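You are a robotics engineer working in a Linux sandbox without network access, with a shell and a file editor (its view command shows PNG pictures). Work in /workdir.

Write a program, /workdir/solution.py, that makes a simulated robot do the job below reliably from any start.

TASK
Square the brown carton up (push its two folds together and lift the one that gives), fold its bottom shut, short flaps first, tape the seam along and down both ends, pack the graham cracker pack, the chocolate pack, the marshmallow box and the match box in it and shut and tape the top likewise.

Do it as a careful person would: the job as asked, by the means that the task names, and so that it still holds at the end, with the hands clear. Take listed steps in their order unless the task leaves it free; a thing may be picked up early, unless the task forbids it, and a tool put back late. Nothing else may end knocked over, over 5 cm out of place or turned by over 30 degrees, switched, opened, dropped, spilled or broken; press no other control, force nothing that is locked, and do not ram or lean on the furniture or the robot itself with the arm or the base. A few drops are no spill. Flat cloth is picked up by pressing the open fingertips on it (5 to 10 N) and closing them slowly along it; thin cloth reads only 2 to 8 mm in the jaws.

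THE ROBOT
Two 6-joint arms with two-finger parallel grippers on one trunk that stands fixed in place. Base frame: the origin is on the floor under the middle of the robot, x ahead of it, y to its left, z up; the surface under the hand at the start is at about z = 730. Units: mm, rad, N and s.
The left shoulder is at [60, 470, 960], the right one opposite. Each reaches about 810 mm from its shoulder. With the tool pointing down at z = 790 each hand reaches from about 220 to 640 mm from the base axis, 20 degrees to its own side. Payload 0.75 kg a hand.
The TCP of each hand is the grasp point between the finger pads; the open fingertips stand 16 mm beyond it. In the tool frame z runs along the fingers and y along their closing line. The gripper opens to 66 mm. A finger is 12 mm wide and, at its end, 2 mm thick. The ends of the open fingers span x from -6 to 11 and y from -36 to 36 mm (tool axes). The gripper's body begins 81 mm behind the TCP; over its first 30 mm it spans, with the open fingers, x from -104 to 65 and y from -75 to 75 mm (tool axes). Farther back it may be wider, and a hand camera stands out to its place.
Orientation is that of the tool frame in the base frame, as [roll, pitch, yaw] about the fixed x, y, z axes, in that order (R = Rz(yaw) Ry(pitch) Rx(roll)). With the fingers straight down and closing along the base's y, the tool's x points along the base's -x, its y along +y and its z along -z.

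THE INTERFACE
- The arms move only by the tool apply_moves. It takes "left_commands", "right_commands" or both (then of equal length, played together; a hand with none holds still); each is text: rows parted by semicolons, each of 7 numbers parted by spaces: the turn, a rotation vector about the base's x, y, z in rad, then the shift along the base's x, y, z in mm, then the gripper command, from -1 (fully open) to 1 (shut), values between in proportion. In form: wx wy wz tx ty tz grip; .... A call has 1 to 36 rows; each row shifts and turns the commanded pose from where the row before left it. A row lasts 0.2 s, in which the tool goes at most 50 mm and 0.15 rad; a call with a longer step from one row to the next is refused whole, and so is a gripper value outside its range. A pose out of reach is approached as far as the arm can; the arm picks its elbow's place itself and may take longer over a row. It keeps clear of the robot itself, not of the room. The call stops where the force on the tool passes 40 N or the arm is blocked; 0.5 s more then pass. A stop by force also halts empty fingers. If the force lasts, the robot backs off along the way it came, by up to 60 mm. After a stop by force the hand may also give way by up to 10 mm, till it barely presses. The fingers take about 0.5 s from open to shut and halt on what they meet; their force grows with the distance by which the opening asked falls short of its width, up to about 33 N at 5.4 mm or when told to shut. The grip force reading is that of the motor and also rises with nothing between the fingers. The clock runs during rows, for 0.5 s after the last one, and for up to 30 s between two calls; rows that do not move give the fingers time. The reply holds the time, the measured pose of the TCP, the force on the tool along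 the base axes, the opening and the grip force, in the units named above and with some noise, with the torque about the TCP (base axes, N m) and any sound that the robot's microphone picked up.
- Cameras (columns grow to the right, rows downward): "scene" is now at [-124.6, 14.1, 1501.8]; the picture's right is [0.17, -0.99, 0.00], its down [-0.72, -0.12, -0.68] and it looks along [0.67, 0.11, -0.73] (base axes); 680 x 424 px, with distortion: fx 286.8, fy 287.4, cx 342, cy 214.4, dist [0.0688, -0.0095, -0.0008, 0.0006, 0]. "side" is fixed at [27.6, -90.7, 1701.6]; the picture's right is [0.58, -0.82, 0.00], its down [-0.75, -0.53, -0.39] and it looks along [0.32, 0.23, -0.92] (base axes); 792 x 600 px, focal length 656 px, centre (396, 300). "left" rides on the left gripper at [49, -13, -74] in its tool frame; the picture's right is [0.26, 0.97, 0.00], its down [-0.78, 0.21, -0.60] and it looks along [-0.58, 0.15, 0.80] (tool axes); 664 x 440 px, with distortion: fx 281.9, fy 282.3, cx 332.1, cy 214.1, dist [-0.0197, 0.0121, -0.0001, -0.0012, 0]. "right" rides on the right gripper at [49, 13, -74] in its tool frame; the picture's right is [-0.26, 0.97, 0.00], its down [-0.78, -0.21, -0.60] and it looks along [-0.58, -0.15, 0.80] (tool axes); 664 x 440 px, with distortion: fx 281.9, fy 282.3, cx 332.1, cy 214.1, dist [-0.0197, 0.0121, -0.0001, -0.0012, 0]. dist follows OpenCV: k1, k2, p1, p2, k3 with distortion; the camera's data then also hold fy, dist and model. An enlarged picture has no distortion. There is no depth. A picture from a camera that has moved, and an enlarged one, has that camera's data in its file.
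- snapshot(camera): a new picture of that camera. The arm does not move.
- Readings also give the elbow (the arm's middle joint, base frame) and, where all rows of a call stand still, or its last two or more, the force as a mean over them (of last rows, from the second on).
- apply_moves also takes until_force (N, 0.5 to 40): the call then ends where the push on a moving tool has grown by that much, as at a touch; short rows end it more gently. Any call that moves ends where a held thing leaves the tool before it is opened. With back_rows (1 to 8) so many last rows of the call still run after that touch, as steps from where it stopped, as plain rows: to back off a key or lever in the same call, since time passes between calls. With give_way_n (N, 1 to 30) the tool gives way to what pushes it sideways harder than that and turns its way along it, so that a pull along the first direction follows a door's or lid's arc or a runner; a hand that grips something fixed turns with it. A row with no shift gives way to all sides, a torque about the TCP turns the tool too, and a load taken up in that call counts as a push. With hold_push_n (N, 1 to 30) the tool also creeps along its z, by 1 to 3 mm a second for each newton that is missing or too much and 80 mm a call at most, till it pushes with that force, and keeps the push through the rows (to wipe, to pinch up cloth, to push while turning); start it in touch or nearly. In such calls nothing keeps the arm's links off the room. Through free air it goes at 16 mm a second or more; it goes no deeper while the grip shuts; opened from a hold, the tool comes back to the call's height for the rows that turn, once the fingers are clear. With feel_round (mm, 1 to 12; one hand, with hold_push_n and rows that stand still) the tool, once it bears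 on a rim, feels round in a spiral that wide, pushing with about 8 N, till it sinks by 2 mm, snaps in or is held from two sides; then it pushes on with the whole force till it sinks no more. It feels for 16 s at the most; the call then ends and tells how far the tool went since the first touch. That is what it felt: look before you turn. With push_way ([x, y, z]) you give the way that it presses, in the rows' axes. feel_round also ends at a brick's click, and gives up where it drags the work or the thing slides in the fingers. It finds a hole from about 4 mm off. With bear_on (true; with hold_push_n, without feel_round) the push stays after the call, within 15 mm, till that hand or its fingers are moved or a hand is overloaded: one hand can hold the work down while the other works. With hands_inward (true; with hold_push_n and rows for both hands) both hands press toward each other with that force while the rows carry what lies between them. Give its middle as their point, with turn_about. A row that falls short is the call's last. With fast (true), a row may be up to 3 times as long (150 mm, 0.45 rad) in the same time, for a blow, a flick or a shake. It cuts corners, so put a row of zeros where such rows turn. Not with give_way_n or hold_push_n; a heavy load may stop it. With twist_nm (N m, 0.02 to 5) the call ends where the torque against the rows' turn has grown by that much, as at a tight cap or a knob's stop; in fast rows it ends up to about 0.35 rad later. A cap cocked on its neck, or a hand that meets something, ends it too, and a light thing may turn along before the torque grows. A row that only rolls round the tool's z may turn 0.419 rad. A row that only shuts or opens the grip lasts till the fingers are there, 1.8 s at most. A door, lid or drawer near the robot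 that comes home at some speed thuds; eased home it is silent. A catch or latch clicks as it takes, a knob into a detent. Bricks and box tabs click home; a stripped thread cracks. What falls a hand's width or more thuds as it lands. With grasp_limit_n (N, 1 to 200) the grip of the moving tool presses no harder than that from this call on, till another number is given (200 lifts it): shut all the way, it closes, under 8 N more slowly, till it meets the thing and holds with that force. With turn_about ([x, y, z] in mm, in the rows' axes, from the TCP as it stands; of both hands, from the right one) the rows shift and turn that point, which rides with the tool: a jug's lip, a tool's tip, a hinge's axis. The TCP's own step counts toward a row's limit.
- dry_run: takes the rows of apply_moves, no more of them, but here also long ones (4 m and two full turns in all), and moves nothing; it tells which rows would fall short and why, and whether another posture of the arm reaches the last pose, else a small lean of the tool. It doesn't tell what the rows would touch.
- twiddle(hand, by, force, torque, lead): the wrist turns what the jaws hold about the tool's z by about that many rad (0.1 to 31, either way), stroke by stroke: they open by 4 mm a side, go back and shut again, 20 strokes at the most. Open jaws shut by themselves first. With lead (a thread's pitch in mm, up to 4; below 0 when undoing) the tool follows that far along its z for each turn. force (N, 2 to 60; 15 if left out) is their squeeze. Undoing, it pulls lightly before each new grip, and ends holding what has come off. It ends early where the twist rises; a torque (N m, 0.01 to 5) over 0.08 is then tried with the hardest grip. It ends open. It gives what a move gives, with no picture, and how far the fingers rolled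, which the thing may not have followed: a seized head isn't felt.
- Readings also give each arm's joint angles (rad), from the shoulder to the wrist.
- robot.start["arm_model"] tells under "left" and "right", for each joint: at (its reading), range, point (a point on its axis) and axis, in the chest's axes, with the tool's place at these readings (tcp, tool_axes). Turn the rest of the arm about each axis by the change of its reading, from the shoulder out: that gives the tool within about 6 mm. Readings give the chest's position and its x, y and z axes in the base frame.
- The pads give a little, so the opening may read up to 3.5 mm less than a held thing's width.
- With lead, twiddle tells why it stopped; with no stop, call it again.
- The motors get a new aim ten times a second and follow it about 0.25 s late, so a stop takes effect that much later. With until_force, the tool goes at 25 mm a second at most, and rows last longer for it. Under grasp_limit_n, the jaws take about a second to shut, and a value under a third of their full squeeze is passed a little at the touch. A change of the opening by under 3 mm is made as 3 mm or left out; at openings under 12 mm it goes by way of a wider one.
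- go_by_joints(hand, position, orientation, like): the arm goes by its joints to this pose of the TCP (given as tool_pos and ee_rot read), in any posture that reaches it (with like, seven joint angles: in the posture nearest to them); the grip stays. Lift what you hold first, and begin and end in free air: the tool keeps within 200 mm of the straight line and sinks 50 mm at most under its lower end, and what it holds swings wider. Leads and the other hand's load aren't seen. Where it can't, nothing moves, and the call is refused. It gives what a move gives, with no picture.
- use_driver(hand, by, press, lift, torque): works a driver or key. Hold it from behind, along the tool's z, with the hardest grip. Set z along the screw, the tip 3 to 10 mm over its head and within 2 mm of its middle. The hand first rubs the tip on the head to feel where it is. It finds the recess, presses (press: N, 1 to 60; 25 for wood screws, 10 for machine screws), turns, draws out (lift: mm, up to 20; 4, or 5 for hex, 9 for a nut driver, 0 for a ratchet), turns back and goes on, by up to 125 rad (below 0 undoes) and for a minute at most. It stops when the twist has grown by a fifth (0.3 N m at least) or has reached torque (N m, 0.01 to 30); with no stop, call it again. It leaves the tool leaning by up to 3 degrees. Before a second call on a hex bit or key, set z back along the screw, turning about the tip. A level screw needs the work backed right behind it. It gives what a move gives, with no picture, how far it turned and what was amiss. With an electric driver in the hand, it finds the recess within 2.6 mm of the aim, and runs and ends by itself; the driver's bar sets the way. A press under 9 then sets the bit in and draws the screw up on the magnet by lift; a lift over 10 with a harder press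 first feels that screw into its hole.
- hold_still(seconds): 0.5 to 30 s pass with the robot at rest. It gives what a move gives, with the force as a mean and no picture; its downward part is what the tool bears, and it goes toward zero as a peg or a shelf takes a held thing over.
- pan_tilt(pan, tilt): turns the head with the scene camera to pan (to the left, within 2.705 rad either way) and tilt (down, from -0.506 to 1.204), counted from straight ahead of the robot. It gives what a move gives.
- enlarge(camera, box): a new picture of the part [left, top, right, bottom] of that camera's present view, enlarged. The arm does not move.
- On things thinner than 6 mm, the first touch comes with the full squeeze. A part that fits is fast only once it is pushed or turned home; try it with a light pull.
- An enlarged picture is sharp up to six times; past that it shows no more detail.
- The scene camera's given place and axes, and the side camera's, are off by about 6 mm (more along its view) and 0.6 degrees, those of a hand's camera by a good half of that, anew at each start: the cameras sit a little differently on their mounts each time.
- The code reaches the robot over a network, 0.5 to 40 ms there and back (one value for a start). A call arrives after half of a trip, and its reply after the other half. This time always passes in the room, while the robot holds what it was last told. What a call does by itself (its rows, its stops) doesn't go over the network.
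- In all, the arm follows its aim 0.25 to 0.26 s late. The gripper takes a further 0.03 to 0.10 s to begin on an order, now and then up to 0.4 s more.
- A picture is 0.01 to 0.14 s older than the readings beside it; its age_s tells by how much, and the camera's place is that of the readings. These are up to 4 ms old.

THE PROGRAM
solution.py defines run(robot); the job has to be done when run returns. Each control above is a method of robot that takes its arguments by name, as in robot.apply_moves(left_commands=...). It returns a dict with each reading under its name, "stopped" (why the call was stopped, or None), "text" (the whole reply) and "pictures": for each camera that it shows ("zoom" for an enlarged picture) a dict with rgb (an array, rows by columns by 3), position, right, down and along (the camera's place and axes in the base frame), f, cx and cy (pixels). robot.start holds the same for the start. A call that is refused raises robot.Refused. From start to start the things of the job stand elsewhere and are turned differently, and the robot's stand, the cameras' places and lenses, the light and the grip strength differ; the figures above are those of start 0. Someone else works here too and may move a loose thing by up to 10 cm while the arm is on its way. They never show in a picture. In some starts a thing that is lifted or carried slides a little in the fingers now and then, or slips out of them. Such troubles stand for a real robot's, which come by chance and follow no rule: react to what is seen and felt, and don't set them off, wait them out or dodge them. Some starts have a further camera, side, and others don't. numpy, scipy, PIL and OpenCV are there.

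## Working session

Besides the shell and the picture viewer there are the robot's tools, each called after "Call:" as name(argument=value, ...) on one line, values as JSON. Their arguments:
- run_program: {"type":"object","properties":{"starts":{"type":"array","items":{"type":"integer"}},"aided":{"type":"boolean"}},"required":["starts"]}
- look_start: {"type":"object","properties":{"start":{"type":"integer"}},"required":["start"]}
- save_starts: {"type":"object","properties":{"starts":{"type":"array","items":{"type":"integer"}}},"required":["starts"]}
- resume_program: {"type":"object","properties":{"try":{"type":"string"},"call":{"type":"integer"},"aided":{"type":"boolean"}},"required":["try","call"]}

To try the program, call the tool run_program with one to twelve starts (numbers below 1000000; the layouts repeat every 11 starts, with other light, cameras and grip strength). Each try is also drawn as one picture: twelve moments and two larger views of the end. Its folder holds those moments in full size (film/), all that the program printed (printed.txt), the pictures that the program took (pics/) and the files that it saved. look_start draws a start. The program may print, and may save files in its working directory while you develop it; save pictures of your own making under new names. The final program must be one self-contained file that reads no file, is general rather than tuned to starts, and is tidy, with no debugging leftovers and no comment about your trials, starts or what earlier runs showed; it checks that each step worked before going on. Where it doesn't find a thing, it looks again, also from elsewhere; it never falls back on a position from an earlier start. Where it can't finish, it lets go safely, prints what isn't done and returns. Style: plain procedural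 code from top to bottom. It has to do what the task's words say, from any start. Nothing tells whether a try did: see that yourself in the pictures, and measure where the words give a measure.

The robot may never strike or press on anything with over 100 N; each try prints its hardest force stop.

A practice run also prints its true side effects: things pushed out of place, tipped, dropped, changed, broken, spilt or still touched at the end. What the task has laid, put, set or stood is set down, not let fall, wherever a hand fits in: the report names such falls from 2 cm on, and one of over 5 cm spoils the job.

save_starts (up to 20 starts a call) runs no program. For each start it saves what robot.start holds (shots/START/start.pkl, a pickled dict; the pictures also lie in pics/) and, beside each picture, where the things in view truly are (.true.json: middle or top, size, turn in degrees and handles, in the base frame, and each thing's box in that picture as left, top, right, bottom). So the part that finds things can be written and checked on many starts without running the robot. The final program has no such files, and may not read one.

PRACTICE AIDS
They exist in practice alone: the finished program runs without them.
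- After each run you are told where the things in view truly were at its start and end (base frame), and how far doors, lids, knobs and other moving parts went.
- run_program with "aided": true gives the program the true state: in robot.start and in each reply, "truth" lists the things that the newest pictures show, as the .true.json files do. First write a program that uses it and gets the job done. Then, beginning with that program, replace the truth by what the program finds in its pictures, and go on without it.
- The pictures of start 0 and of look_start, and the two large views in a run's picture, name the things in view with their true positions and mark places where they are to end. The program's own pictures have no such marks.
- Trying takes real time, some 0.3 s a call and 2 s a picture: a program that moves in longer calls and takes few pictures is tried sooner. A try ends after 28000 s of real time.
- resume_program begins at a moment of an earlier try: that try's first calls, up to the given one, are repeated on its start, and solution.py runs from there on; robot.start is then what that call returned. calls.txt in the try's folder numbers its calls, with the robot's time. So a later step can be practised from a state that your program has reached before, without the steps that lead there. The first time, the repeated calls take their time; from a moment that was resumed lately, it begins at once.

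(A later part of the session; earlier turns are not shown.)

Call:
run_program(starts=[0,1,3,4,5,6,7,8,9,10], aided=true)

```text
start 0: the program ran to its end; ended at 274 s after 161 calls; force stops 0; side effects: none; picture: runs/109_start0/film.png
truly, at the start (base frame, mm): brown carton middle [384.0, -29.0, 732.0], turned -94.0 degrees; graham cracker pack middle [295.0, 337.0, 750.0], turned -72.0 degrees; brown carton inside top [340.0, -26.0, 813.0], turned -94.0 degrees; chocolate pack middle [383.0, 172.0, 743.0], turned -79.0 degrees; marshmallow box middle [476.0, 308.0, 751.0], turned -150.0 degrees; match box middle [539.0, 140.0, 743.0], turned 140.0 degrees; brown carton back wall middle [373.0, -188.0, 741.0], turned to 178.0 degrees (shut 90.0, open 0.0); brown carton back top flap middle [464.0, -195.0, 741.0], turned to 0.0 degrees (shut 90.0, open 0.0); brown carton left wall middle [386.0, 6.0, 738.0], turned to 2.0 degrees (shut 90.0, open 0.0); brown carton front top flap middle [475.0, -35.0, 732.0], turned to 0.0 degrees (shut 90.0, open 0.0); brown carton left top flap middle [474.0, 0.0, 738.0], turned to 0.0 degrees (shut 90.0, open 0.0); brown carton back bottom flap middle [282.0, -182.0, 741.0], turned to 0.0 degrees (shut 90.0, open 0.0); brown carton front bottom flap middle [293.0, -23.0, 732.0], turned to 0.0 degrees (shut 90.0, open 0.0); brown carton left bottom flap middle [299.0, 12.0, 738.0], turned to 0.0 degrees (shut 90.0, open 0.0); leaflet middle [728.0, -8.0, 863.0], turned -90.0 degrees; red tape gun middle [476.0, -451.0, 759.0], turned 14.0 degrees
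truly, at the end (base frame, mm): brown carton middle [386.0, -32.0, 732.0], turned -94.0 degrees; graham cracker pack middle [295.0, 337.0, 750.0], turned -72.0 degrees; brown carton inside top [341.0, -29.0, 813.0], turned -94.0 degrees; chocolate pack middle [383.0, 172.0, 743.0], turned -79.0 degrees; marshmallow box middle [476.0, 308.0, 751.0], turned -150.0 degrees; match box middle [539.0, 140.0, 743.0], turned 140.0 degrees; brown carton right bottom flap middle [285.0, -221.0, 735.0], turned to 0.3 degrees (shut 90.0, open 0.0)
truly, parts that move: brown carton back wall turns from 90 (shut) to 0 (open) degrees: 178 at the start, 178 to 178 on the way, 178 at the end; brown carton back top flap turns from 90 (shut) to 0 (open) degrees: 0 at the start, -0.2 to 0 on the way, -0.2 at the end; brown carton left wall turns from 90 (shut) to 0 (open) degrees: 2 at the start, 2 to 2 on the way, 2 at the end; brown carton front top flap turns from 90 (shut) to 0 (open) degrees: 0 at the start, 0 to 0 on the way, 0 at the end; brown carton left top flap turns from 90 (shut) to 0 (open) degrees: 0 at the start, 0 to 0 on the way, 0 at the end; brown carton back bottom flap turns from 90 (shut) to 0 (open) degrees: 0 at the start, -0.1 to 0 on the way, -0.1 at the end; brown carton front bottom flap turns from 90 (shut) to 0 (open) degrees: 0 at the start, 0 to 0 on the way, 0 at the end; brown carton left bottom flap turns from 90 (shut) to 0 (open) degrees: 0 at the start, 0 to 0 on the way, 0 at the end
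Going after the tape gun, as a pose is out of reach.

start 1: the program ran to its end; ended at 281 s after 168 calls; force stops 0; side effects: none; picture: runs/109_start1/film.png
truly, at the start (base frame, mm): brown carton middle [377.0, 23.0, 732.0], turned -57.0 degrees; graham cracker pack middle [358.0, 307.0, 750.0], turned 100.0 degrees; brown carton inside top [339.0, -1.0, 813.0], turned -57.0 degrees; chocolate pack middle [549.0, 248.0, 743.0], turned -86.0 degrees; marshmallow box middle [448.0, 300.0, 751.0], turned -83.0 degrees; match box middle [658.0, 205.0, 743.0], turned 140.0 degrees; brown carton left bottom flap middle [284.0, 5.0, 738.0], turned to 0.0 degrees (shut 90.0, open 0.0); brown carton front bottom flap middle [300.0, -26.0, 732.0], turned to 0.0 degrees (shut 90.0, open 0.0); brown carton left wall middle [358.0, 53.0, 738.0], turned to 2.0 degrees (shut 90.0, open 0.0); brown carton back bottom flap middle [387.0, -161.0, 741.0], turned to 0.0 degrees (shut 90.0, open 0.0); brown carton back wall middle [463.0, -111.0, 741.0], turned to 178.0 degrees (shut 90.0, open 0.0); brown carton left top flap middle [431.0, 100.0, 738.0], turned to 0.0 degrees (shut 90.0, open 0.0); brown carton front top flap middle [453.0, 73.0, 732.0], turned to 0.0 degrees (shut 90.0, open 0.0); brown carton back top flap middle [540.0, -62.0, 741.0], turned to 0.0 degrees (shut 90.0, open 0.0); red tape gun middle [410.0, -370.0, 759.0], turned 13.0 degrees
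truly, at the end (base frame, mm): brown carton middle [376.0, 25.0, 736.0], turned -57.0 degrees; graham cracker pack middle [358.0, 307.0, 750.0], turned 100.0 degrees; brown carton inside top [340.0, -2.0, 817.0], turned -57.0 degrees; chocolate pack middle [549.0, 248.0, 743.0], turned -86.0 degrees; marshmallow box middle [448.0, 300.0, 751.0], turned -83.0 degrees; match box middle [658.0, 205.0, 743.0], turned 140.0 degrees
truly, parts that move: brown carton left bottom flap turns from 90 (shut) to 0 (open) degrees: 0 at the start, 0 to 0 on the way, 0 at the end; brown carton front bottom flap turns from 90 (shut) to 0 (open) degrees: 0 at the start, 0 to 0.2 on the way, 0.2 at the end; brown carton left wall turns from 90 (shut) to 0 (open) degrees: 2 at the start, 2 to 2 on the way, 2 at the end; brown carton back bottom flap turns from 90 (shut) to 0 (open) degrees: 0 at the start, 0 to 0.2 on the way, 0.2 at the end; brown carton back wall turns from 90 (shut) to 0 (open) degrees: 178 at the start, 178 to 178 on the way, 178 at the end; brown carton left top flap turns from 90 (shut) to 0 (open) degrees: 0 at the start, 0 to 0 on the way, 0 at the end; brown carton front top flap turns from 90 (shut) to 0 (open) degrees: 0 at the start, 0 to 0 on the way, 0 at the end; brown carton back top flap turns from 90 (shut) to 0 (open) degrees: 0 at the start, 0 to 0.1 on the way, 0.1 at the end
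Going after the tape gun, as the tape gun is not in sight.

start 3: the program ran to its end; ended at 280 s after 181 calls; force stops 0; side effects: none; picture: runs/109_start3/film.png
truly, at the start (base frame, mm): brown carton middle [389.0, -9.0, 732.0], turned -66.0 degrees; graham cracker pack middle [323.0, 296.0, 750.0], turned -99.0 degrees; brown carton inside top [348.0, -27.0, 813.0], turned -66.0 degrees; chocolate pack middle [413.0, 215.0, 743.0], turned -90.0 degrees; marshmallow box middle [534.0, 270.0, 751.0], turned -111.0 degrees; match box middle [585.0, 124.0, 743.0], turned 83.0 degrees; brown carton left bottom flap middle [295.0, -12.0, 738.0], turned to 0.0 degrees (shut 90.0, open 0.0); brown carton front bottom flap middle [305.0, -46.0, 732.0], turned to 0.0 degrees (shut 90.0, open 0.0); brown carton left wall middle [374.0, 23.0, 738.0], turned to 2.0 degrees (shut 90.0, open 0.0); brown carton back bottom flap middle [371.0, -192.0, 741.0], turned to 0.0 degrees (shut 90.0, open 0.0); brown carton back wall middle [454.0, -155.0, 741.0], turned to 178.0 degrees (shut 90.0, open 0.0); brown carton left top flap middle [454.0, 59.0, 738.0], turned to 0.0 degrees (shut 90.0, open 0.0); brown carton front top flap middle [472.0, 29.0, 732.0], turned to 0.0 degrees (shut 90.0, open 0.0); brown carton back top flap middle [538.0, -117.0, 741.0], turned to 0.0 degrees (shut 90.0, open 0.0); red tape gun middle [582.0, -378.0, 759.0], turned 32.0 degrees
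truly, at the end (base frame, mm): brown carton middle [389.0, -9.0, 732.0], turned -66.0 degrees; graham cracker pack middle [323.0, 296.0, 750.0], turned -99.0 degrees; brown carton inside top [348.0, -27.0, 813.0], turned -66.0 degrees; chocolate pack middle [413.0, 215.0, 743.0], turned -90.0 degrees; marshmallow box middle [534.0, 270.0, 751.0], turned -111.0 degrees; match box middle [585.0, 124.0, 743.0], turned 83.0 degrees
truly, parts that move: brown carton left bottom flap turns from 90 (shut) to 0 (open) degrees: 0 at the start, 0 to 0 on the way, 0 at the end; brown carton front bottom flap turns from 90 (shut) to 0 (open) degrees: 0 at the start, 0 to 0 on the way, 0 at the end; brown carton left wall turns from 90 (shut) to 0 (open) degrees: 2 at the start, 2 to 2 on the way, 2 at the end; brown carton back bottom flap turns from 90 (shut) to 0 (open) degrees: 0 at the start, 0 to 0 on the way, 0 at the end; brown carton back wall turns from 90 (shut) to 0 (open) degrees: 178 at the start, 178 to 178 on the way, 178 at the end; brown carton left top flap turns from 90 (shut) to 0 (open) degrees: 0 at the start, 0 to 0 on the way, 0 at the end; brown carton front top flap turns from 90 (shut) to 0 (open) degrees: 0 at the start, 0 to 0 on the way, 0 at the end; brown carton back top flap turns from 90 (shut) to 0 (open) degrees: 0 at the start, 0 to 0 on the way, 0 at the end
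Going after the tape gun, as the tape gun is not in sight.

start 4: the program ran to its end; ended at 274 s after 164 calls; force stops 0; side effects: none; picture: runs/109_start4/film.png
truly, at the start (base frame, mm): brown carton middle [400.0, -4.0, 732.0], turned -88.0 degrees; graham cracker pack middle [306.0, 280.0, 750.0], turned -117.0 degrees; brown carton inside top [355.0, -5.0, 813.0], turned -88.0 degrees; chocolate pack middle [407.0, 206.0, 743.0], turned -97.0 degrees; marshmallow box middle [530.0, 290.0, 751.0], turned 20.0 degrees; match box middle [576.0, 170.0, 743.0], turned 37.0 degrees; brown carton left bottom flap middle [311.0, 28.0, 738.0], turned to 0.0 degrees (shut 90.0, open 0.0); brown carton front bottom flap middle [309.0, -7.0, 732.0], turned to 0.0 degrees (shut 90.0, open 0.0); brown carton left wall middle [399.0, 31.0, 738.0], turned to 2.0 degrees (shut 90.0, open 0.0); brown carton back bottom flap middle [315.0, -167.0, 741.0], turned to 0.0 degrees (shut 90.0, open 0.0); brown carton back wall middle [406.0, -163.0, 741.0], turned to 178.0 degrees (shut 90.0, open 0.0); brown carton left top flap middle [486.0, 35.0, 738.0], turned to 0.0 degrees (shut 90.0, open 0.0); brown carton front top flap middle [491.0, 0.0, 732.0], turned to 0.0 degrees (shut 90.0, open 0.0); brown carton back top flap middle [498.0, -160.0, 741.0], turned to 0.0 degrees (shut 90.0, open 0.0)
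truly, at the end (base frame, mm): brown carton middle [401.0, 0.0, 732.0], turned -89.0 degrees; graham cracker pack middle [306.0, 280.0, 750.0], turned -117.0 degrees; brown carton inside top [357.0, 0.0, 813.0], turned -89.0 degrees; chocolate pack middle [407.0, 206.0, 743.0], turned -97.0 degrees; marshmallow box middle [530.0, 290.0, 751.0], turned 20.0 degrees; match box middle [576.0, 170.0, 743.0], turned 37.0 degrees
truly, parts that move: brown carton left bottom flap turns from 90 (shut) to 0 (open) degrees: 0 at the start, 0 to 0 on the way, 0 at the end; brown carton front bottom flap turns from 90 (shut) to 0 (open) degrees: 0 at the start, 0 to 0 on the way, 0 at the end; brown carton left wall turns from 90 (shut) to 0 (open) degrees: 2 at the start, 2 to 2 on the way, 2 at the end; brown carton back bottom flap turns from 90 (shut) to 0 (open) degrees: 0 at the start, -0.8 to 0 on the way, -0.8 at the end; brown carton back wall turns from 90 (shut) to 0 (open) degrees: 178 at the start, 178 to 178 on the way, 178 at the end; brown carton left top flap turns from 90 (shut) to 0 (open) degrees: 0 at the start, 0 to 0 on the way, 0 at the end; brown carton front top flap turns from 90 (shut) to 0 (open) degrees: 0 at the start, 0 to 0 on the way, 0 at the end; brown carton back top flap turns from 90 (shut) to 0 (open) degrees: 0 at the start, -0.3 to 0 on the way, -0.3 at the end
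Going after the tape gun, as the tape gun is not in sight.

start 5: the program ran to its end; ended at 259 s after 153 calls; force stops 0; side effects: none; picture: runs/109_start5/film.png
truly, at the start (base frame, mm): brown carton middle [420.0, 32.0, 732.0], turned -80.0 degrees; graham cracker pack middle [233.0, 279.0, 750.0], turned -79.0 degrees; brown carton inside top [376.0, 24.0, 813.0], turned -80.0 degrees; chocolate pack middle [334.0, 307.0, 743.0], turned -88.0 degrees; marshmallow box middle [490.0, 386.0, 751.0], turned -136.0 degrees; match box middle [454.0, 224.0, 743.0], turned 7.0 degrees; brown carton front bottom flap middle [330.0, 15.0, 732.0], turned to 0.0 degrees (shut 90.0, open 0.0); brown carton left bottom flap middle [328.0, 51.0, 738.0], turned to 0.0 degrees (shut 90.0, open 0.0); brown carton back bottom flap middle [359.0, -142.0, 741.0], turned to 0.0 degrees (shut 90.0, open 0.0); brown carton left wall middle [414.0, 66.0, 738.0], turned to 2.0 degrees (shut 90.0, open 0.0); brown carton back wall middle [449.0, -125.0, 741.0], turned to 178.0 degrees (shut 90.0, open 0.0); brown carton left top flap middle [500.0, 82.0, 738.0], turned to 0.0 degrees (shut 90.0, open 0.0); brown carton front top flap middle [510.0, 49.0, 732.0], turned to 0.0 degrees (shut 90.0, open 0.0); brown carton back top flap middle [539.0, -109.0, 741.0], turned to 0.0 degrees (shut 90.0, open 0.0)
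truly, at the end (base frame, mm): brown carton middle [419.0, 32.0, 736.0], turned -80.0 degrees; graham cracker pack middle [233.0, 279.0, 750.0], turned -79.0 degrees; brown carton inside top [376.0, 21.0, 818.0], turned -80.0 degrees; chocolate pack middle [334.0, 307.0, 743.0], turned -88.0 degrees; marshmallow box middle [490.0, 386.0, 751.0], turned -136.0 degrees; match box middle [454.0, 224.0, 743.0], turned 7.0 degrees
truly, parts that move: brown carton front bottom flap turns from 90 (shut) to 0 (open) degrees: 0 at the start, 0 to 0 on the way, -0 at the end; brown carton left bottom flap turns from 90 (shut) to 0 (open) degrees: 0 at the start, 0 to 0.2 on the way, 0.2 at the end; brown carton back bottom flap turns from 90 (shut) to 0 (open) degrees: 0 at the start, 0 to 0.1 on the way, 0.1 at the end; brown carton left wall turns from 90 (shut) to 0 (open) degrees: 2 at the start, 2 to 2 on the way, 2 at the end; brown carton back wall turns from 90 (shut) to 0 (open) degrees: 178 at the start, 178 to 178 on the way, 178 at the end; brown carton left top flap turns from 90 (shut) to 0 (open) degrees: 0 at the start, 0 to 0.2 on the way, 0.2 at the end; brown carton front top flap turns from 90 (shut) to 0 (open) degrees: 0 at the start, 0 to 0 on the way, -0 at the end; brown carton back top flap turns from 90 (shut) to 0 (open) degrees: 0 at the start, 0 to 0.3 on the way, 0.3 at the end
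Going after the tape gun, as a pose is out of reach.

start 6: the program ran to its end; ended at 282 s after 168 calls; force stops 0; side effects: none; picture: runs/109_start6/film.png
truly, at the start (base frame, mm): brown carton middle [388.0, 40.0, 732.0], turned -88.0 degrees; graham cracker pack middle [253.0, 255.0, 750.0], turned -87.0 degrees; brown carton inside top [344.0, 39.0, 813.0], turned -88.0 degrees; chocolate pack middle [344.0, 247.0, 743.0], turned -94.0 degrees; marshmallow box middle [470.0, 338.0, 751.0], turned -94.0 degrees; match box middle [576.0, 254.0, 743.0], turned 98.0 degrees; brown carton back bottom flap middle [302.0, -122.0, 741.0], turned to 0.0 degrees (shut 90.0, open 0.0); brown carton front bottom flap middle [297.0, 38.0, 732.0], turned to 0.0 degrees (shut 90.0, open 0.0); brown carton left bottom flap middle [300.0, 73.0, 738.0], turned to 0.0 degrees (shut 90.0, open 0.0); brown carton back wall middle [393.0, -120.0, 741.0], turned to 178.0 degrees (shut 90.0, open 0.0); brown carton left wall middle [387.0, 75.0, 738.0], turned to 2.0 degrees (shut 90.0, open 0.0); brown carton back top flap middle [484.0, -117.0, 741.0], turned to 0.0 degrees (shut 90.0, open 0.0); brown carton front top flap middle [480.0, 43.0, 732.0], turned to 0.0 degrees (shut 90.0, open 0.0); brown carton left top flap middle [475.0, 78.0, 738.0], turned to 0.0 degrees (shut 90.0, open 0.0); red tape gun middle [417.0, -351.0, 759.0], turned 33.0 degrees
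truly, at the end (base frame, mm): brown carton middle [388.0, 40.0, 732.0], turned -88.0 degrees; graham cracker pack middle [253.0, 255.0, 750.0], turned -87.0 degrees; brown carton inside top [344.0, 39.0, 813.0], turned -88.0 degrees; chocolate pack middle [344.0, 247.0, 743.0], turned -94.0 degrees; marshmallow box middle [470.0, 338.0, 751.0], turned -94.0 degrees; match box middle [576.0, 254.0, 743.0], turned 98.0 degrees
truly, parts that move: brown carton back bottom flap turns from 90 (shut) to 0 (open) degrees: 0 at the start, 0 to 0 on the way, 0 at the end; brown carton front bottom flap turns from 90 (shut) to 0 (open) degrees: 0 at the start, 0 to 0 on the way, 0 at the end; brown carton left bottom flap turns from 90 (shut) to 0 (open) degrees: 0 at the start, 0 to 0 on the way, 0 at the end; brown carton back wall turns from 90 (shut) to 0 (open) degrees: 178 at the start, 178 to 178 on the way, 178 at the end; brown carton left wall turns from 90 (shut) to 0 (open) degrees: 2 at the start, 2 to 2 on the way, 2 at the end; brown carton back top flap turns from 90 (shut) to 0 (open) degrees: 0 at the start, 0 to 0 on the way, 0 at the end; brown carton front top flap turns from 90 (shut) to 0 (open) degrees: 0 at the start, 0 to 0 on the way, 0 at the end; brown carton left top flap turns from 90 (shut) to 0 (open) degrees: 0 at the start, 0 to 0 on the way, 0 at the end
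Going after the tape gun, as the tape gun is not in sight.

start 7: the program ran to its end; ended at 263 s after 163 calls; force stops 0; side effects: none; picture: runs/109_start7/film.png
truly, at the start (base frame, mm): brown carton middle [434.0, 16.0, 732.0], turned -99.0 degrees; graham cracker pack middle [288.0, 284.0, 750.0], turned -83.0 degrees; brown carton inside top [390.0, 23.0, 813.0], turned -99.0 degrees; chocolate pack middle [395.0, 224.0, 743.0], turned -94.0 degrees; marshmallow box middle [477.0, 292.0, 751.0], turned 84.0 degrees; match box middle [597.0, 215.0, 743.0], turned 84.0 degrees; brown carton back bottom flap middle [318.0, -127.0, 741.0], turned to 0.0 degrees (shut 90.0, open 0.0); brown carton front bottom flap middle [343.0, 31.0, 732.0], turned to 0.0 degrees (shut 90.0, open 0.0); brown carton left bottom flap middle [353.0, 65.0, 738.0], turned to 0.0 degrees (shut 90.0, open 0.0); brown carton right bottom flap middle [316.0, -162.0, 735.0], turned to -0.0 degrees (shut 90.0, open 0.0); brown carton back wall middle [408.0, -142.0, 741.0], turned to 178.0 degrees (shut 90.0, open 0.0); brown carton left wall middle [439.0, 51.0, 738.0], turned to 2.0 degrees (shut 90.0, open 0.0); brown carton left top flap middle [525.0, 37.0, 738.0], turned to 0.0 degrees (shut 90.0, open 0.0); brown carton back top flap middle [498.0, -156.0, 741.0], turned to 0.0 degrees (shut 90.0, open 0.0); brown carton front top flap middle [524.0, 2.0, 732.0], turned to 0.0 degrees (shut 90.0, open 0.0)
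truly, at the end (base frame, mm): brown carton middle [427.0, 23.0, 736.0], turned -98.0 degrees; graham cracker pack middle [288.0, 284.0, 750.0], turned -83.0 degrees; brown carton inside top [382.0, 27.0, 817.0], turned -98.0 degrees; chocolate pack middle [395.0, 224.0, 743.0], turned -94.0 degrees; marshmallow box middle [477.0, 292.0, 751.0], turned 84.0 degrees; match box middle [597.0, 215.0, 743.0], turned 84.0 degrees
truly, parts that move: brown carton back bottom flap turns from 90 (shut) to 0 (open) degrees: 0 at the start, 0 to 0 on the way, 0 at the end; brown carton front bottom flap turns from 90 (shut) to 0 (open) degrees: 0 at the start, 0 to 0.1 on the way, 0.1 at the end; brown carton left bottom flap turns from 90 (shut) to 0 (open) degrees: 0 at the start, 0 to 0 on the way, 0 at the end; brown carton right bottom flap turns from 90 (shut) to 0 (open) degrees: -0 at the start, -0 to 0.1 on the way, 0.1 at the end; brown carton back wall turns from 90 (shut) to 0 (open) degrees: 178 at the start, 178 to 178 on the way, 178 at the end; brown carton left wall turns from 90 (shut) to 0 (open) degrees: 2 at the start, 2 to 2 on the way, 2 at the end; brown carton left top flap turns from 90 (shut) to 0 (open) degrees: 0 at the start, -0.2 to 0 on the way, -0.2 at the end; brown carton back top flap turns from 90 (shut) to 0 (open) degrees: 0 at the start, 0 to 0.5 on the way, 0.5 at the end
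Going after the tape gun, as a pose is out of reach.

start 8: the program ran to its end; ended at 401 s after 270 calls; force stops 0; side effects: none; picture: runs/109_start8/film.png
truly, at the start (base frame, mm): brown carton middle [370.0, 19.0, 732.0], turned -68.0 degrees; graham cracker pack middle [284.0, 259.0, 750.0], turned -86.0 degrees; brown carton inside top [329.0, 2.0, 813.0], turned -68.0 degrees; chocolate pack middle [372.0, 323.0, 743.0], turned -87.0 degrees; marshmallow box middle [504.0, 303.0, 751.0], turned -97.0 degrees; match box middle [601.0, 321.0, 743.0], turned -47.0 degrees; brown carton left bottom flap middle [276.0, 18.0, 738.0], turned to 0.0 degrees (shut 90.0, open 0.0); brown carton front bottom flap middle [286.0, -16.0, 732.0], turned to 0.0 degrees (shut 90.0, open 0.0); brown carton left top flap middle [438.0, 85.0, 738.0], turned to 0.0 degrees (shut 90.0, open 0.0); brown carton left wall middle [357.0, 51.0, 738.0], turned to 2.0 degrees (shut 90.0, open 0.0); brown carton back bottom flap middle [347.0, -164.0, 741.0], turned to 0.0 degrees (shut 90.0, open 0.0); brown carton back wall middle [431.0, -129.0, 741.0], turned to 178.0 degrees (shut 90.0, open 0.0); brown carton front top flap middle [455.0, 54.0, 732.0], turned to 0.0 degrees (shut 90.0, open 0.0); brown carton back top flap middle [516.0, -94.0, 741.0], turned to 0.0 degrees (shut 90.0, open 0.0)
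truly, at the end (base frame, mm): brown carton middle [370.0, 19.0, 732.0], turned -67.0 degrees; graham cracker pack middle [284.0, 259.0, 750.0], turned -86.0 degrees; brown carton inside top [329.0, 1.0, 814.0], turned -67.0 degrees; chocolate pack middle [372.0, 323.0, 743.0], turned -87.0 degrees; marshmallow box middle [504.0, 303.0, 751.0], turned -97.0 degrees; match box middle [601.0, 321.0, 743.0], turned -47.0 degrees
truly, parts that move: brown carton left bottom flap turns from 90 (shut) to 0 (open) degrees: 0 at the start, 0 to 0 on the way, 0 at the end; brown carton front bottom flap turns from 90 (shut) to 0 (open) degrees: 0 at the start, 0 to 0 on the way, 0 at the end; brown carton left top flap turns from 90 (shut) to 0 (open) degrees: 0 at the start, 0 to 0 on the way, 0 at the end; brown carton left wall turns from 90 (shut) to 0 (open) degrees: 2 at the start, 2 to 2 on the way, 2 at the end; brown carton back bottom flap turns from 90 (shut) to 0 (open) degrees: 0 at the start, 0 to 0 on the way, 0 at the end; brown carton back wall turns from 90 (shut) to 0 (open) degrees: 178 at the start, 178 to 178 on the way, 178 at the end; brown carton front top flap turns from 90 (shut) to 0 (open) degrees: 0 at the start, 0 to 0 on the way, 0 at the end; brown carton back top flap turns from 90 (shut) to 0 (open) degrees: 0 at the start, 0 to 0.1 on the way, 0.1 at the end
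Going after the tape gun, as the tape gun is not in sight.

start 9: the program ran to its end; ended at 363 s after 231 calls; force stops 0; side effects: none; picture: runs/109_start9/film.png
truly, at the start (base frame, mm): brown carton middle [338.0, 14.0, 732.0], turned -93.0 degrees; graham cracker pack middle [296.0, 313.0, 750.0], turned 79.0 degrees; brown carton inside top [294.0, 17.0, 813.0], turned -93.0 degrees; chocolate pack middle [377.0, 244.0, 743.0], turned -89.0 degrees; marshmallow box middle [545.0, 270.0, 751.0], turned -63.0 degrees; match box middle [540.0, 73.0, 743.0], turned 76.0 degrees; brown carton left bottom flap middle [253.0, 54.0, 738.0], turned to 0.0 degrees (shut 90.0, open 0.0); brown carton front bottom flap middle [247.0, 19.0, 732.0], turned to 0.0 degrees (shut 90.0, open 0.0); brown carton left wall middle [340.0, 49.0, 738.0], turned to 2.0 degrees (shut 90.0, open 0.0); brown carton back wall middle [329.0, -146.0, 741.0], turned to 178.0 degrees (shut 90.0, open 0.0); brown carton back bottom flap middle [238.0, -140.0, 741.0], turned to 0.0 degrees (shut 90.0, open 0.0); brown carton left top flap middle [428.0, 44.0, 738.0], turned to 0.0 degrees (shut 90.0, open 0.0); brown carton front top flap middle [430.0, 9.0, 732.0], turned to 0.0 degrees (shut 90.0, open 0.0); brown carton back top flap middle [420.0, -151.0, 741.0], turned to 0.0 degrees (shut 90.0, open 0.0)
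truly, at the end (base frame, mm): brown carton middle [332.0, -70.0, 732.0], turned -94.0 degrees; graham cracker pack middle [296.0, 313.0, 750.0], turned 79.0 degrees; brown carton inside top [287.0, -66.0, 814.0], turned -94.0 degrees; chocolate pack middle [377.0, 244.0, 743.0], turned -89.0 degrees; marshmallow box middle [545.0, 270.0, 751.0], turned -63.0 degrees; match box middle [540.0, 73.0, 743.0], turned 76.0 degrees; brown carton right wall middle [318.0, -264.0, 735.0], turned to 2.0 degrees (shut 90.0, open 0.0); brown carton right bottom flap middle [231.0, -258.0, 735.0], turned to 0.3 degrees (shut 90.0, open 0.0); brown carton right top flap middle [405.0, -270.0, 735.0], turned to 0.1 degrees (shut 90.0, open 0.0); brown carton back wall middle [321.0, -229.0, 741.0], turned to 178.0 degrees (shut 90.0, open 0.0); brown carton back bottom flap middle [229.0, -223.0, 742.0], turned to -1.1 degrees (shut 90.0, open 0.0)
truly, parts that move: brown carton left bottom flap turns from 90 (shut) to 0 (open) degrees: 0 at the start, 0 to 0.3 on the way, 0.3 at the end; brown carton front bottom flap turns from 90 (shut) to 0 (open) degrees: 0 at the start, -0.1 to 0 on the way, -0.1 at the end; brown carton left wall turns from 90 (shut) to 0 (open) degrees: 2 at the start, 2 to 2 on the way, 2 at the end; brown carton back wall turns from 90 (shut) to 0 (open) degrees: 178 at the start, 178 to 178 on the way, 178 at the end; brown carton back bottom flap turns from 90 (shut) to 0 (open) degrees: 0 at the start, -1.1 to 0 on the way, -1.1 at the end; brown carton left top flap turns from 90 (shut) to 0 (open) degrees: 0 at the start, 0 to 0.3 on the way, -0 at the end; brown carton front top flap turns from 90 (shut) to 0 (open) degrees: 0 at the start,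 0 to 0.4 on the way, 0.4 at the end; brown carton back top flap turns from 90 (shut) to 0 (open) degrees: 0 at the start, 0 to 0.5 on the way, 0.2 at the end
Going after the tape gun, as the tape gun is not in sight.

start 10: the program ran to its end; ended at 271 s after 163 calls; force stops 0; side effects: none; picture: runs/109_start10/film.png
truly, at the start (base frame, mm): brown carton middle [460.0, 10.0, 732.0], turned -90.0 degrees; graham cracker pack middle [320.0, 268.0, 750.0], turned 77.0 degrees; brown carton inside top [415.0, 10.0, 813.0], turned -90.0 degrees; chocolate pack middle [426.0, 298.0, 743.0], turned 97.0 degrees; marshmallow box middle [516.0, 245.0, 751.0], turned -89.0 degrees; match box middle [670.0, 260.0, 743.0], turned 36.0 degrees; brown carton front bottom flap middle [369.0, 10.0, 732.0], turned to 0.0 degrees (shut 90.0, open 0.0); brown carton left bottom flap middle [373.0, 45.0, 738.0], turned to 0.0 degrees (shut 90.0, open 0.0); brown carton back bottom flap middle [369.0, -150.0, 741.0], turned to 0.0 degrees (shut 90.0, open 0.0); brown carton left wall middle [460.0, 45.0, 738.0], turned to 2.0 degrees (shut 90.0, open 0.0); brown carton back wall middle [460.0, -150.0, 741.0], turned to 178.0 degrees (shut 90.0, open 0.0); brown carton right bottom flap middle [373.0, -185.0, 735.0], turned to -0.0 degrees (shut 90.0, open 0.0); brown carton left top flap middle [547.0, 45.0, 738.0], turned to 0.0 degrees (shut 90.0, open 0.0); brown carton front top flap middle [551.0, 10.0, 732.0], turned to 0.0 degrees (shut 90.0, open 0.0); brown carton back top flap middle [551.0, -150.0, 741.0], turned to 0.0 degrees (shut 90.0, open 0.0)
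truly, at the end (base frame, mm): brown carton middle [451.0, 15.0, 732.0], turned -88.0 degrees; graham cracker pack middle [320.0, 268.0, 750.0], turned 77.0 degrees; brown carton inside top [406.0, 13.0, 813.0], turned -88.0 degrees; chocolate pack middle [426.0, 298.0, 743.0], turned 97.0 degrees; marshmallow box middle [516.0, 245.0, 751.0], turned -89.0 degrees; match box middle [670.0, 260.0, 743.0], turned 36.0 degrees
truly, parts that move: brown carton front bottom flap turns from 90 (shut) to 0 (open) degrees: 0 at the start, 0 to 0 on the way, 0 at the end; brown carton left bottom flap turns from 90 (shut) to 0 (open) degrees: 0 at the start, 0 to 0 on the way, 0 at the end; brown carton back bottom flap turns from 90 (shut) to 0 (open) degrees: 0 at the start, -0.2 to 0 on the way, -0.2 at the end; brown carton left wall turns from 90 (shut) to 0 (open) degrees: 2 at the start, 2 to 2 on the way, 2 at the end; brown carton back wall turns from 90 (shut) to 0 (open) degrees: 178 at the start, 178 to 178 on the way, 178 at the end; brown carton right bottom flap turns from 90 (shut) to 0 (open) degrees: -0 at the start, -0 to 0.3 on the way, 0.3 at the end; brown carton left top flap turns from 90 (shut) to 0 (open) degrees: 0 at the start, 0 to 0 on the way, 0 at the end; brown carton front top flap turns from 90 (shut) to 0 (open) degrees: 0 at the start, 0 to 0 on the way, 0 at the end
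Going after the tape gun, as the tape gun is not in sight.
```

```bash
cd /workdir; ls runs | grep -E "^109" ; grep -E "FAILED|TROUBLE|fallen|pinch|DROP at|REST|BACK" runs/109_*/log.txt | cut -c1-260
```

```text
109_start0
109_start1
109_start10
109_start3
109_start4
109_start5
109_start6
109_start7
109_start8
109_start9
runs/109_start0/log.txt:DROP at row 20 of 34 True
runs/109_start0/log.txt:   REST None call 142
runs/109_start0/log.txt:== BACK call 142 t 240.8
runs/109_start0/log.txt:   TROUBLE Trouble('a pose is out of reach') need:126 < travel:418 < take:862 < shove_gun:892 < <lambda>:1486
runs/109_start0/log.txt:FAILED ValueError('operands could not be broadcast together with shapes (200,4485) (200,3) ') carved:1405 < <genexpr>:1416 < see_fallen_gun:1416 < retrieve_gun:1462 < bring_gun:1488 < BACK:2026 < <module>:1
runs/109_start1/log.txt:DROP at row 32 of 34 True
runs/109_start1/log.txt:   REST None call 146
runs/109_start1/log.txt:== BACK call 146 t 242.4
runs/109_start1/log.txt:   TROUBLE Trouble('the tape gun is not in sight') find_gun:834 < shove_gun:889 < <lambda>:1486
runs/109_start1/log.txt:FAILED ValueError('operands could not be broadcast together with shapes (200,4485) (200,3) ') carved:1405 < <genexpr>:1416 < see_fallen_gun:1416 < retrieve_gun:1462 < bring_gun:1488 < BACK:2026 < <module>:1
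runs/109_start10/log.txt:DROP at row 18 of 34 True
runs/109_start10/log.txt:   REST None call 141
runs/109_start10/log.txt:== BACK call 141 t 230.3
runs/109_start10/log.txt:   TROUBLE Trouble('the tape gun is not in sight') find_gun:834 < shove_gun:889 < <lambda>:1486
runs/109_start10/log.txt:FAILED ValueError('operands could not be broadcast together with shapes (200,4485) (200,3) ') carved:1405 < <genexpr>:1416 < see_fallen_gun:1416 < retrieve_gun:1462 < bring_gun:1488 < BACK:2026 < <module>:1
runs/109_start3/log.txt:DROP at row 18 of 34 True
runs/109_start3/log.txt:   REST None call 159
runs/109_start3/log.txt:== BACK call 159 t 239.2
runs/109_start3/log.txt:   TROUBLE Trouble('the tape gun is not in sight') find_gun:834 < shove_gun:889 < <lambda>:1486
runs/109_start3/log.txt:FAILED ValueError('operands could not be broadcast together with shapes (200,4485) (200,3) ') carved:1405 < <genexpr>:1416 < see_fallen_gun:1416 < retrieve_gun:1462 < bring_gun:1488 < BACK:2026 < <module>:1
runs/109_start4/log.txt:DROP at row 30 of 34 True
runs/109_start4/log.txt:   REST None call 142
runs/109_start4/log.txt:== BACK call 142 t 233.1
runs/109_start4/log.txt:   TROUBLE Trouble('the tape gun is not in sight') find_gun:834 < shove_gun:889 < <lambda>:1486
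runs/109_start4/log.txt:FAILED ValueError('operands could not be broadcast together with shapes (200,4485) (200,3) ') carved:1405 < <genexpr>:1416 < see_fallen_gun:1416 < retrieve_gun:1462 < bring_gun:1488 < BACK:2026 < <module>:1
runs/109_start5/log.txt:DROP at row 20 of 34 True
runs/109_start5/log.txt:   REST None call 133
runs/109_start5/log.txt:== BACK call 133 t 224.4
runs/109_start5/log.txt:   TROUBLE Trouble('a pose is out of reach') need:126 < travel:418 < take:862 < shove_gun:892 < <lambda>:1486
runs/109_start5/log.txt:FAILED ValueError('operands could not be broadcast together with shapes (200,4485) (200,3) ') carved:1405 < <genexpr>:1416 < see_fallen_gun:1416 < retrieve_gun:1462 < bring_gun:1488 < BACK:2026 < <module>:1
runs/109_start6/log.txt:DROP at row 27 of 34 True
runs/109_start6/log.txt:   REST None call 146
runs/109_start6/log.txt:== BACK call 146 t 240.7
runs/109_start6/log.txt:   TROUBLE Trouble('the tape gun is not in sight') find_gun:834 < shove_gun:889 < <lambda>:1486
runs/109_start6/log.txt:FAILED ValueError('operands could not be broadcast together with shapes (200,4485) (200,3) ') carved:1405 < <genexpr>:1416 < see_fallen_gun:1416 < retrieve_gun:1462 < bring_gun:1488 < BACK:2026 < <module>:1
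runs/109_start7/log.txt:DROP at row 29 of 34 True
runs/109_start7/log.txt:   REST None call 144
runs/109_start7/log.txt:== BACK call 144 t 229.8
runs/109_start7/log.txt:   TROUBLE Trouble('a pose is out of reach') need:126 < travel:418 < take:862 < shove_gun:892 < <lambda>:1486
runs/109_start7/log.txt:FAILED ValueError('operands could not be broadcast together with shapes (200,4485) (200,3) ') carved:1405 < <genexpr>:1416 < see_fallen_gun:1416 < retrieve_gun:1462 < bring_gun:1488 < BACK:2026 < <module>:1
runs/109_start8/log.txt:DROP at row 1 of 34 True
runs/109_start8/log.txt:   REST ([524.0, -419.0, 759.0], -64.0, 0, [467.0, -343.0, 759.0]) call 152
runs/109_start8/log.txt:== BACK call 152 t 246.7
runs/109_start8/log.txt:   BACK [ 508.6 -422.3  -40.3] call 181 t 276.6
runs/109_start8/log.txt:   REST ([501.0, -428.0, 759.0], -41.0, 0, [419.0, -380.0, 759.0]) call 217
runs/109_start8/log.txt:== BACK() call 217 t 317.0
runs/109_start8/log.txt:   BACK [ 500.5 -425.7  -40.9] call 218 t 317.0
runs/109_start8/log.txt:DROP at row 18 of 35 True
runs/109_start8/log.txt:   REST None call 248
runs/109_start8/log.txt:== BACK(*[]) call 248 t 361.9
runs/109_start8/log.txt:   TROUBLE Trouble('the tape gun is not in sight') find_gun:834 < shove_gun:889 < <lambda>:1486
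runs/109_start8/log.txt:FAILED ValueError('operands could not be broadcast together with shapes (200,4485) (200,3) ') carved:1405 < <genexpr>:1416 < see_fallen_gun:1416 < retrieve_gun:1462 < bring_gun:1488 < BACK:2026 < <module>:1
runs/109_start9/log.txt:DROP at row 16 of 34 True
runs/109_start9/log.txt:   REST None call 140
runs/109_start9/log.txt:== BACK call 140 t 234.4
runs/109_start9/log.txt:   BACK [ 504.4 -419.4  -39.9] call 177 t 278.2
runs/109_start9/log.txt:DROP at row 17 of 34 True
runs/109_start9/log.txt:   REST None call 209
runs/109_start9/log.txt:== BACK() call 209 t 324.3
runs/109_start9/log.txt:   TROUBLE Trouble('the tape gun is not in sight') find_gun:834 < shove_gun:889 < <lambda>:1486
runs/109_start9/log.txt:FAILED ValueError('operands could not be broadcast together with shapes (200,4485) (200,3) ') carved:1405 < <genexpr>:1416 < see_fallen_gun:1416 < retrieve_gun:1462 < bring_gun:1488 < BACK:2026 < <module>:1
```

```bash
cd /workdir; cat src/8aretrieve.py; cat dev/x_drop.py
```

```text
# ---------------------------------------------------------------- getting the gun back after a fall

SPACE = np.stack(np.meshgrid(np.arange(180, 960, 4.), np.arange(-740, 60, 4.), TABLE + np.arange(6, 140, 6.)), axis=-1).reshape(200, -1, 3)
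# The fallen gun is drawn toward a free place, and laid down there with its nose at a spot and its handle along a yaw.
FREE_PLACE, NOSE_SPOT, LAYING_YAW = vec(450, -440, TABLE), vec(530, -330, TABLE), 62


def carved(views, *colours):
    """The points over the table that have these colours in two views, and bare table or paper behind them in none."""
    seen = sum(mask_at(view, tidied(mask(view, *colours), 3) & spanned(mask(view, 'table')), SPACE) for view in views)
    free = sum(mask_at(view, tidied(mask(view, 'table', 'paper'), 3), SPACE) for view in views)
    return SPACE[(seen > 1) & (free == 0) & ~touching(state['bulk'], SPACE)]


def see_fallen_gun():
    """The top of the gun's roll and the points of its handle's free half, whichever way up it lies."""
    views = list(looks(vec(560, -380, TABLE), 750))[1:]
    rough = next((middle for view in views for middle, *_ in blobs(view, 'red', 35)), None)
    need(rough is not None, 'the tape gun is not in sight')
    for back, aside in ((0, 0), (0, 220), (220, 60)):
        places = [vec(np.clip(rough[0] - back, 260, most), min(rough[1] - aside, -300), 1030) for most in (620, 540, 460, 380)]
        views.append(view_from('right', places, np.r_[rough, TABLE + 35]))
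    red, body = (carved(list(filter(None, views)), *colours) for colours in (('red',), ('red', 'roll')))
    top = np.r_[rough, 0]
    for radius in (250, 130, 100, 80, 65, 65):
        roll = body[np.linalg.norm((body - top)[:, :2], axis=1) < radius]
        need(len(roll) > 200, 'the tape gun cannot be made out')
        top = np.r_[roll[:, :2].mean(axis=0), np.percentile(roll[:, 2], 92)]
    far = np.linalg.norm(red - roll.mean(axis=0), axis=1)
    note('   fallen', len(views), 'top', top, len(roll), 'handle', ((far > 105) & (far < 215)).sum(), 'call', CALLS[0], gun_truth())
    return top, red[(far > 105) & (far < 215)]


def handle_pinch(top, handle):
    """A pose to pinch the handle's end in and the level way from there along the handle; None for both if out of reach."""
    if len(handle) < 100:
        return None, None
    middle = handle.mean(axis=0)
    way = np.r_[np.linalg.svd((handle - middle)[:, :2], full_matrices=False)[2][0], 0]
    way *= np.sign(way @ (top - middle))
    along = (handle - middle) @ way
    end = handle[along < np.percentile(along, 2) + 48].mean(axis=0)
    end[2] = max(end[2] - 18, TABLE + 6)
    roll = np.r_[top[:2], TABLE], way, vec(50, 50, top[2] - TABLE)
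    poses = ((end, frame(leaning(way, lean), flip * np.cross(way, Z))) for flip in (1, -1) for lean in (0, 15, -15, 30))
    reachable = (pose for pose in poses if ease('right', pose) > 0.1 and in_reach('right', [pose, raised(pose, 90)], [state['bulk'], roll]))
    return next(reachable, None), way


def lay_flat(spin, on_edge):
    """Stand the hanging gun on its nose, and tilt it over onto its plate; spin is the tool's roll that turns its face up."""
    way = turn(Z, LAYING_YAW) @ X
    axis = np.cross(way, Z)
    R = turn(axis, 15) @ turn(Z, LAYING_YAW) @ DOWN @ turn(Z, spin)
    goal = posture('right', (NOSE_SPOT + 295 * Z - 50 * way, R))
    need(play({'right': blend(state['right']['q'], goal)}) and creep({'right': -Z}, 88, give=7, step=4), 'the tape gun does not come down')
    p = tip('right')
    rep('   stood', 'right')
    nose = p + R[:, 2] * (p[2] - TABLE) / -R[2, 2] - 29 * way
    last, most = (60, 60) if on_edge else (69, 35)
    go('right', [(nose + turn(axis, tilt) @ (p - nose), turn(axis, min(tilt, most)) @ R) for tilt in np.linspace(0, last, 9)], step=10)
    rep('   laid', 'right'); dlook((480, -420, 780), 700)
    jaws(right=66)
    shift('right', 15 * Z - 45 * aim('right')[1][:, 2], step=10)


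def retrieve_gun():
    """Draw a fallen gun nearer, or hang it by its handle and lay it down the right way up."""
    top, handle = see_fallen_gun()
    pinch, way = handle_pinch(top, handle)
    if pinch is None:
        toward = unit(np.r_[(FREE_PLACE - top)[:2], 0])
        return tow('right', top + 10 * toward, [170 * turn(Z, aside) @ toward for aside in (0, 30, -30, 60, -60)], 15, [state['bulk']])
    note('   pinch', pinch[0], 'way', np.degrees(np.arctan2(way[1], way[0])), 'tool', pinch[1][:, 2] * 100, 'offset', np.cross(way, top - pinch[0])[2])
    travel('right', raised(pinch, 90))
    go('right', raised(pinch, 45))
    settle('right')
    need(go('right', pinch, step=6) and lag('right')[2] > -7, 'the fingers came down on something')
    jaws(right=0, grasp_limit_n=8)
    rep('   pinched', 'right'); dlook((550, -420, 780), 800)
    need(17 < gap('right') < 40, 'the fingers missed the handle')
    on_edge, face_up = gap('right') > 28.5, np.cross(way, top - pinch[0])[2] > 0
    swing = about(Z, -state['right']['q'][0])
    hanging = [(FREE_PLACE + 325 * Z, swing @ frame(leaning(way, lean), pinch[1][:, 1])) for lean in (0, -15, 0)]
    need(go('right', hanging, step=12), 'the tape gun slipped')
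    jaws(right=0, grasp_limit_n=FULL_SQUEEZE)
    rep('   hangs', 'right'); dlook((450, -420, 880), 700)
    lay_flat(90 if on_edge else 180 * (face_up == (pinch[1][:, 0] @ way > 0)), on_edge)


def bring_gun(goal):
    """Get the gun to lie at a pose, from wherever it is; returns the pose that it has then."""
    for step in [lambda: shove_gun(goal), retrieve_gun] * 6 + [lambda: shove_gun(goal)]:
        try:
            pose = step()
            if pose is not None:
                return pose
        except Trouble as trouble:
            note('   TROUBLE', repr(trouble), where(trouble))
            print('Going after the tape gun, as %s.' % trouble)
        withdraw('right')
    raise Trouble('the tape gun cannot be got back')

def PRETEND():
    insist(shove_gun,GUN_DOCK); stands(box=TAPE_STATION[UPENDED]+vec(10,0,0),rim=UPENDED,short=90,long=90)
def DROP(frac=None):
    rng=np.random.default_rng(int(abs(joint_offset['left'][3])*1e7)+CALLS[0])
    frac=rng.uniform(0,1) if frac is None else frac
    pose=take('right',GUN,bring_gun(GUN_AT_HAND),WORK_GRIP,22,FULL_SQUEEZE); state.update(held=WORK_GRIP,track=0)
    poses=on_nose(pose)
    if go('right',poses[:-2],step=15):
        pl=plan({'right':poses[-2:]+[rolling(END+15,max(40,UPENDED-state['rim']),80,-80)]},15)['right']
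        n=1+int(frac*(len(pl)-1)); ok=play({'right':pl[:n]})
        note('DROP at row',n,'of',len(pl),ok); gunlog('before drop',False)
    jaws(right=66); state['robot'].hold_still(seconds=1.5)
    withdraw('right'); scene_view(vec(560,-380,TABLE),1100); note('   REST',gun_truth(),'call',CALLS[0])
def BACK(): note('   BACK',bring_gun(GUN_AT_HAND),'call',CALLS[0],'t',state['reading']['t'])
```

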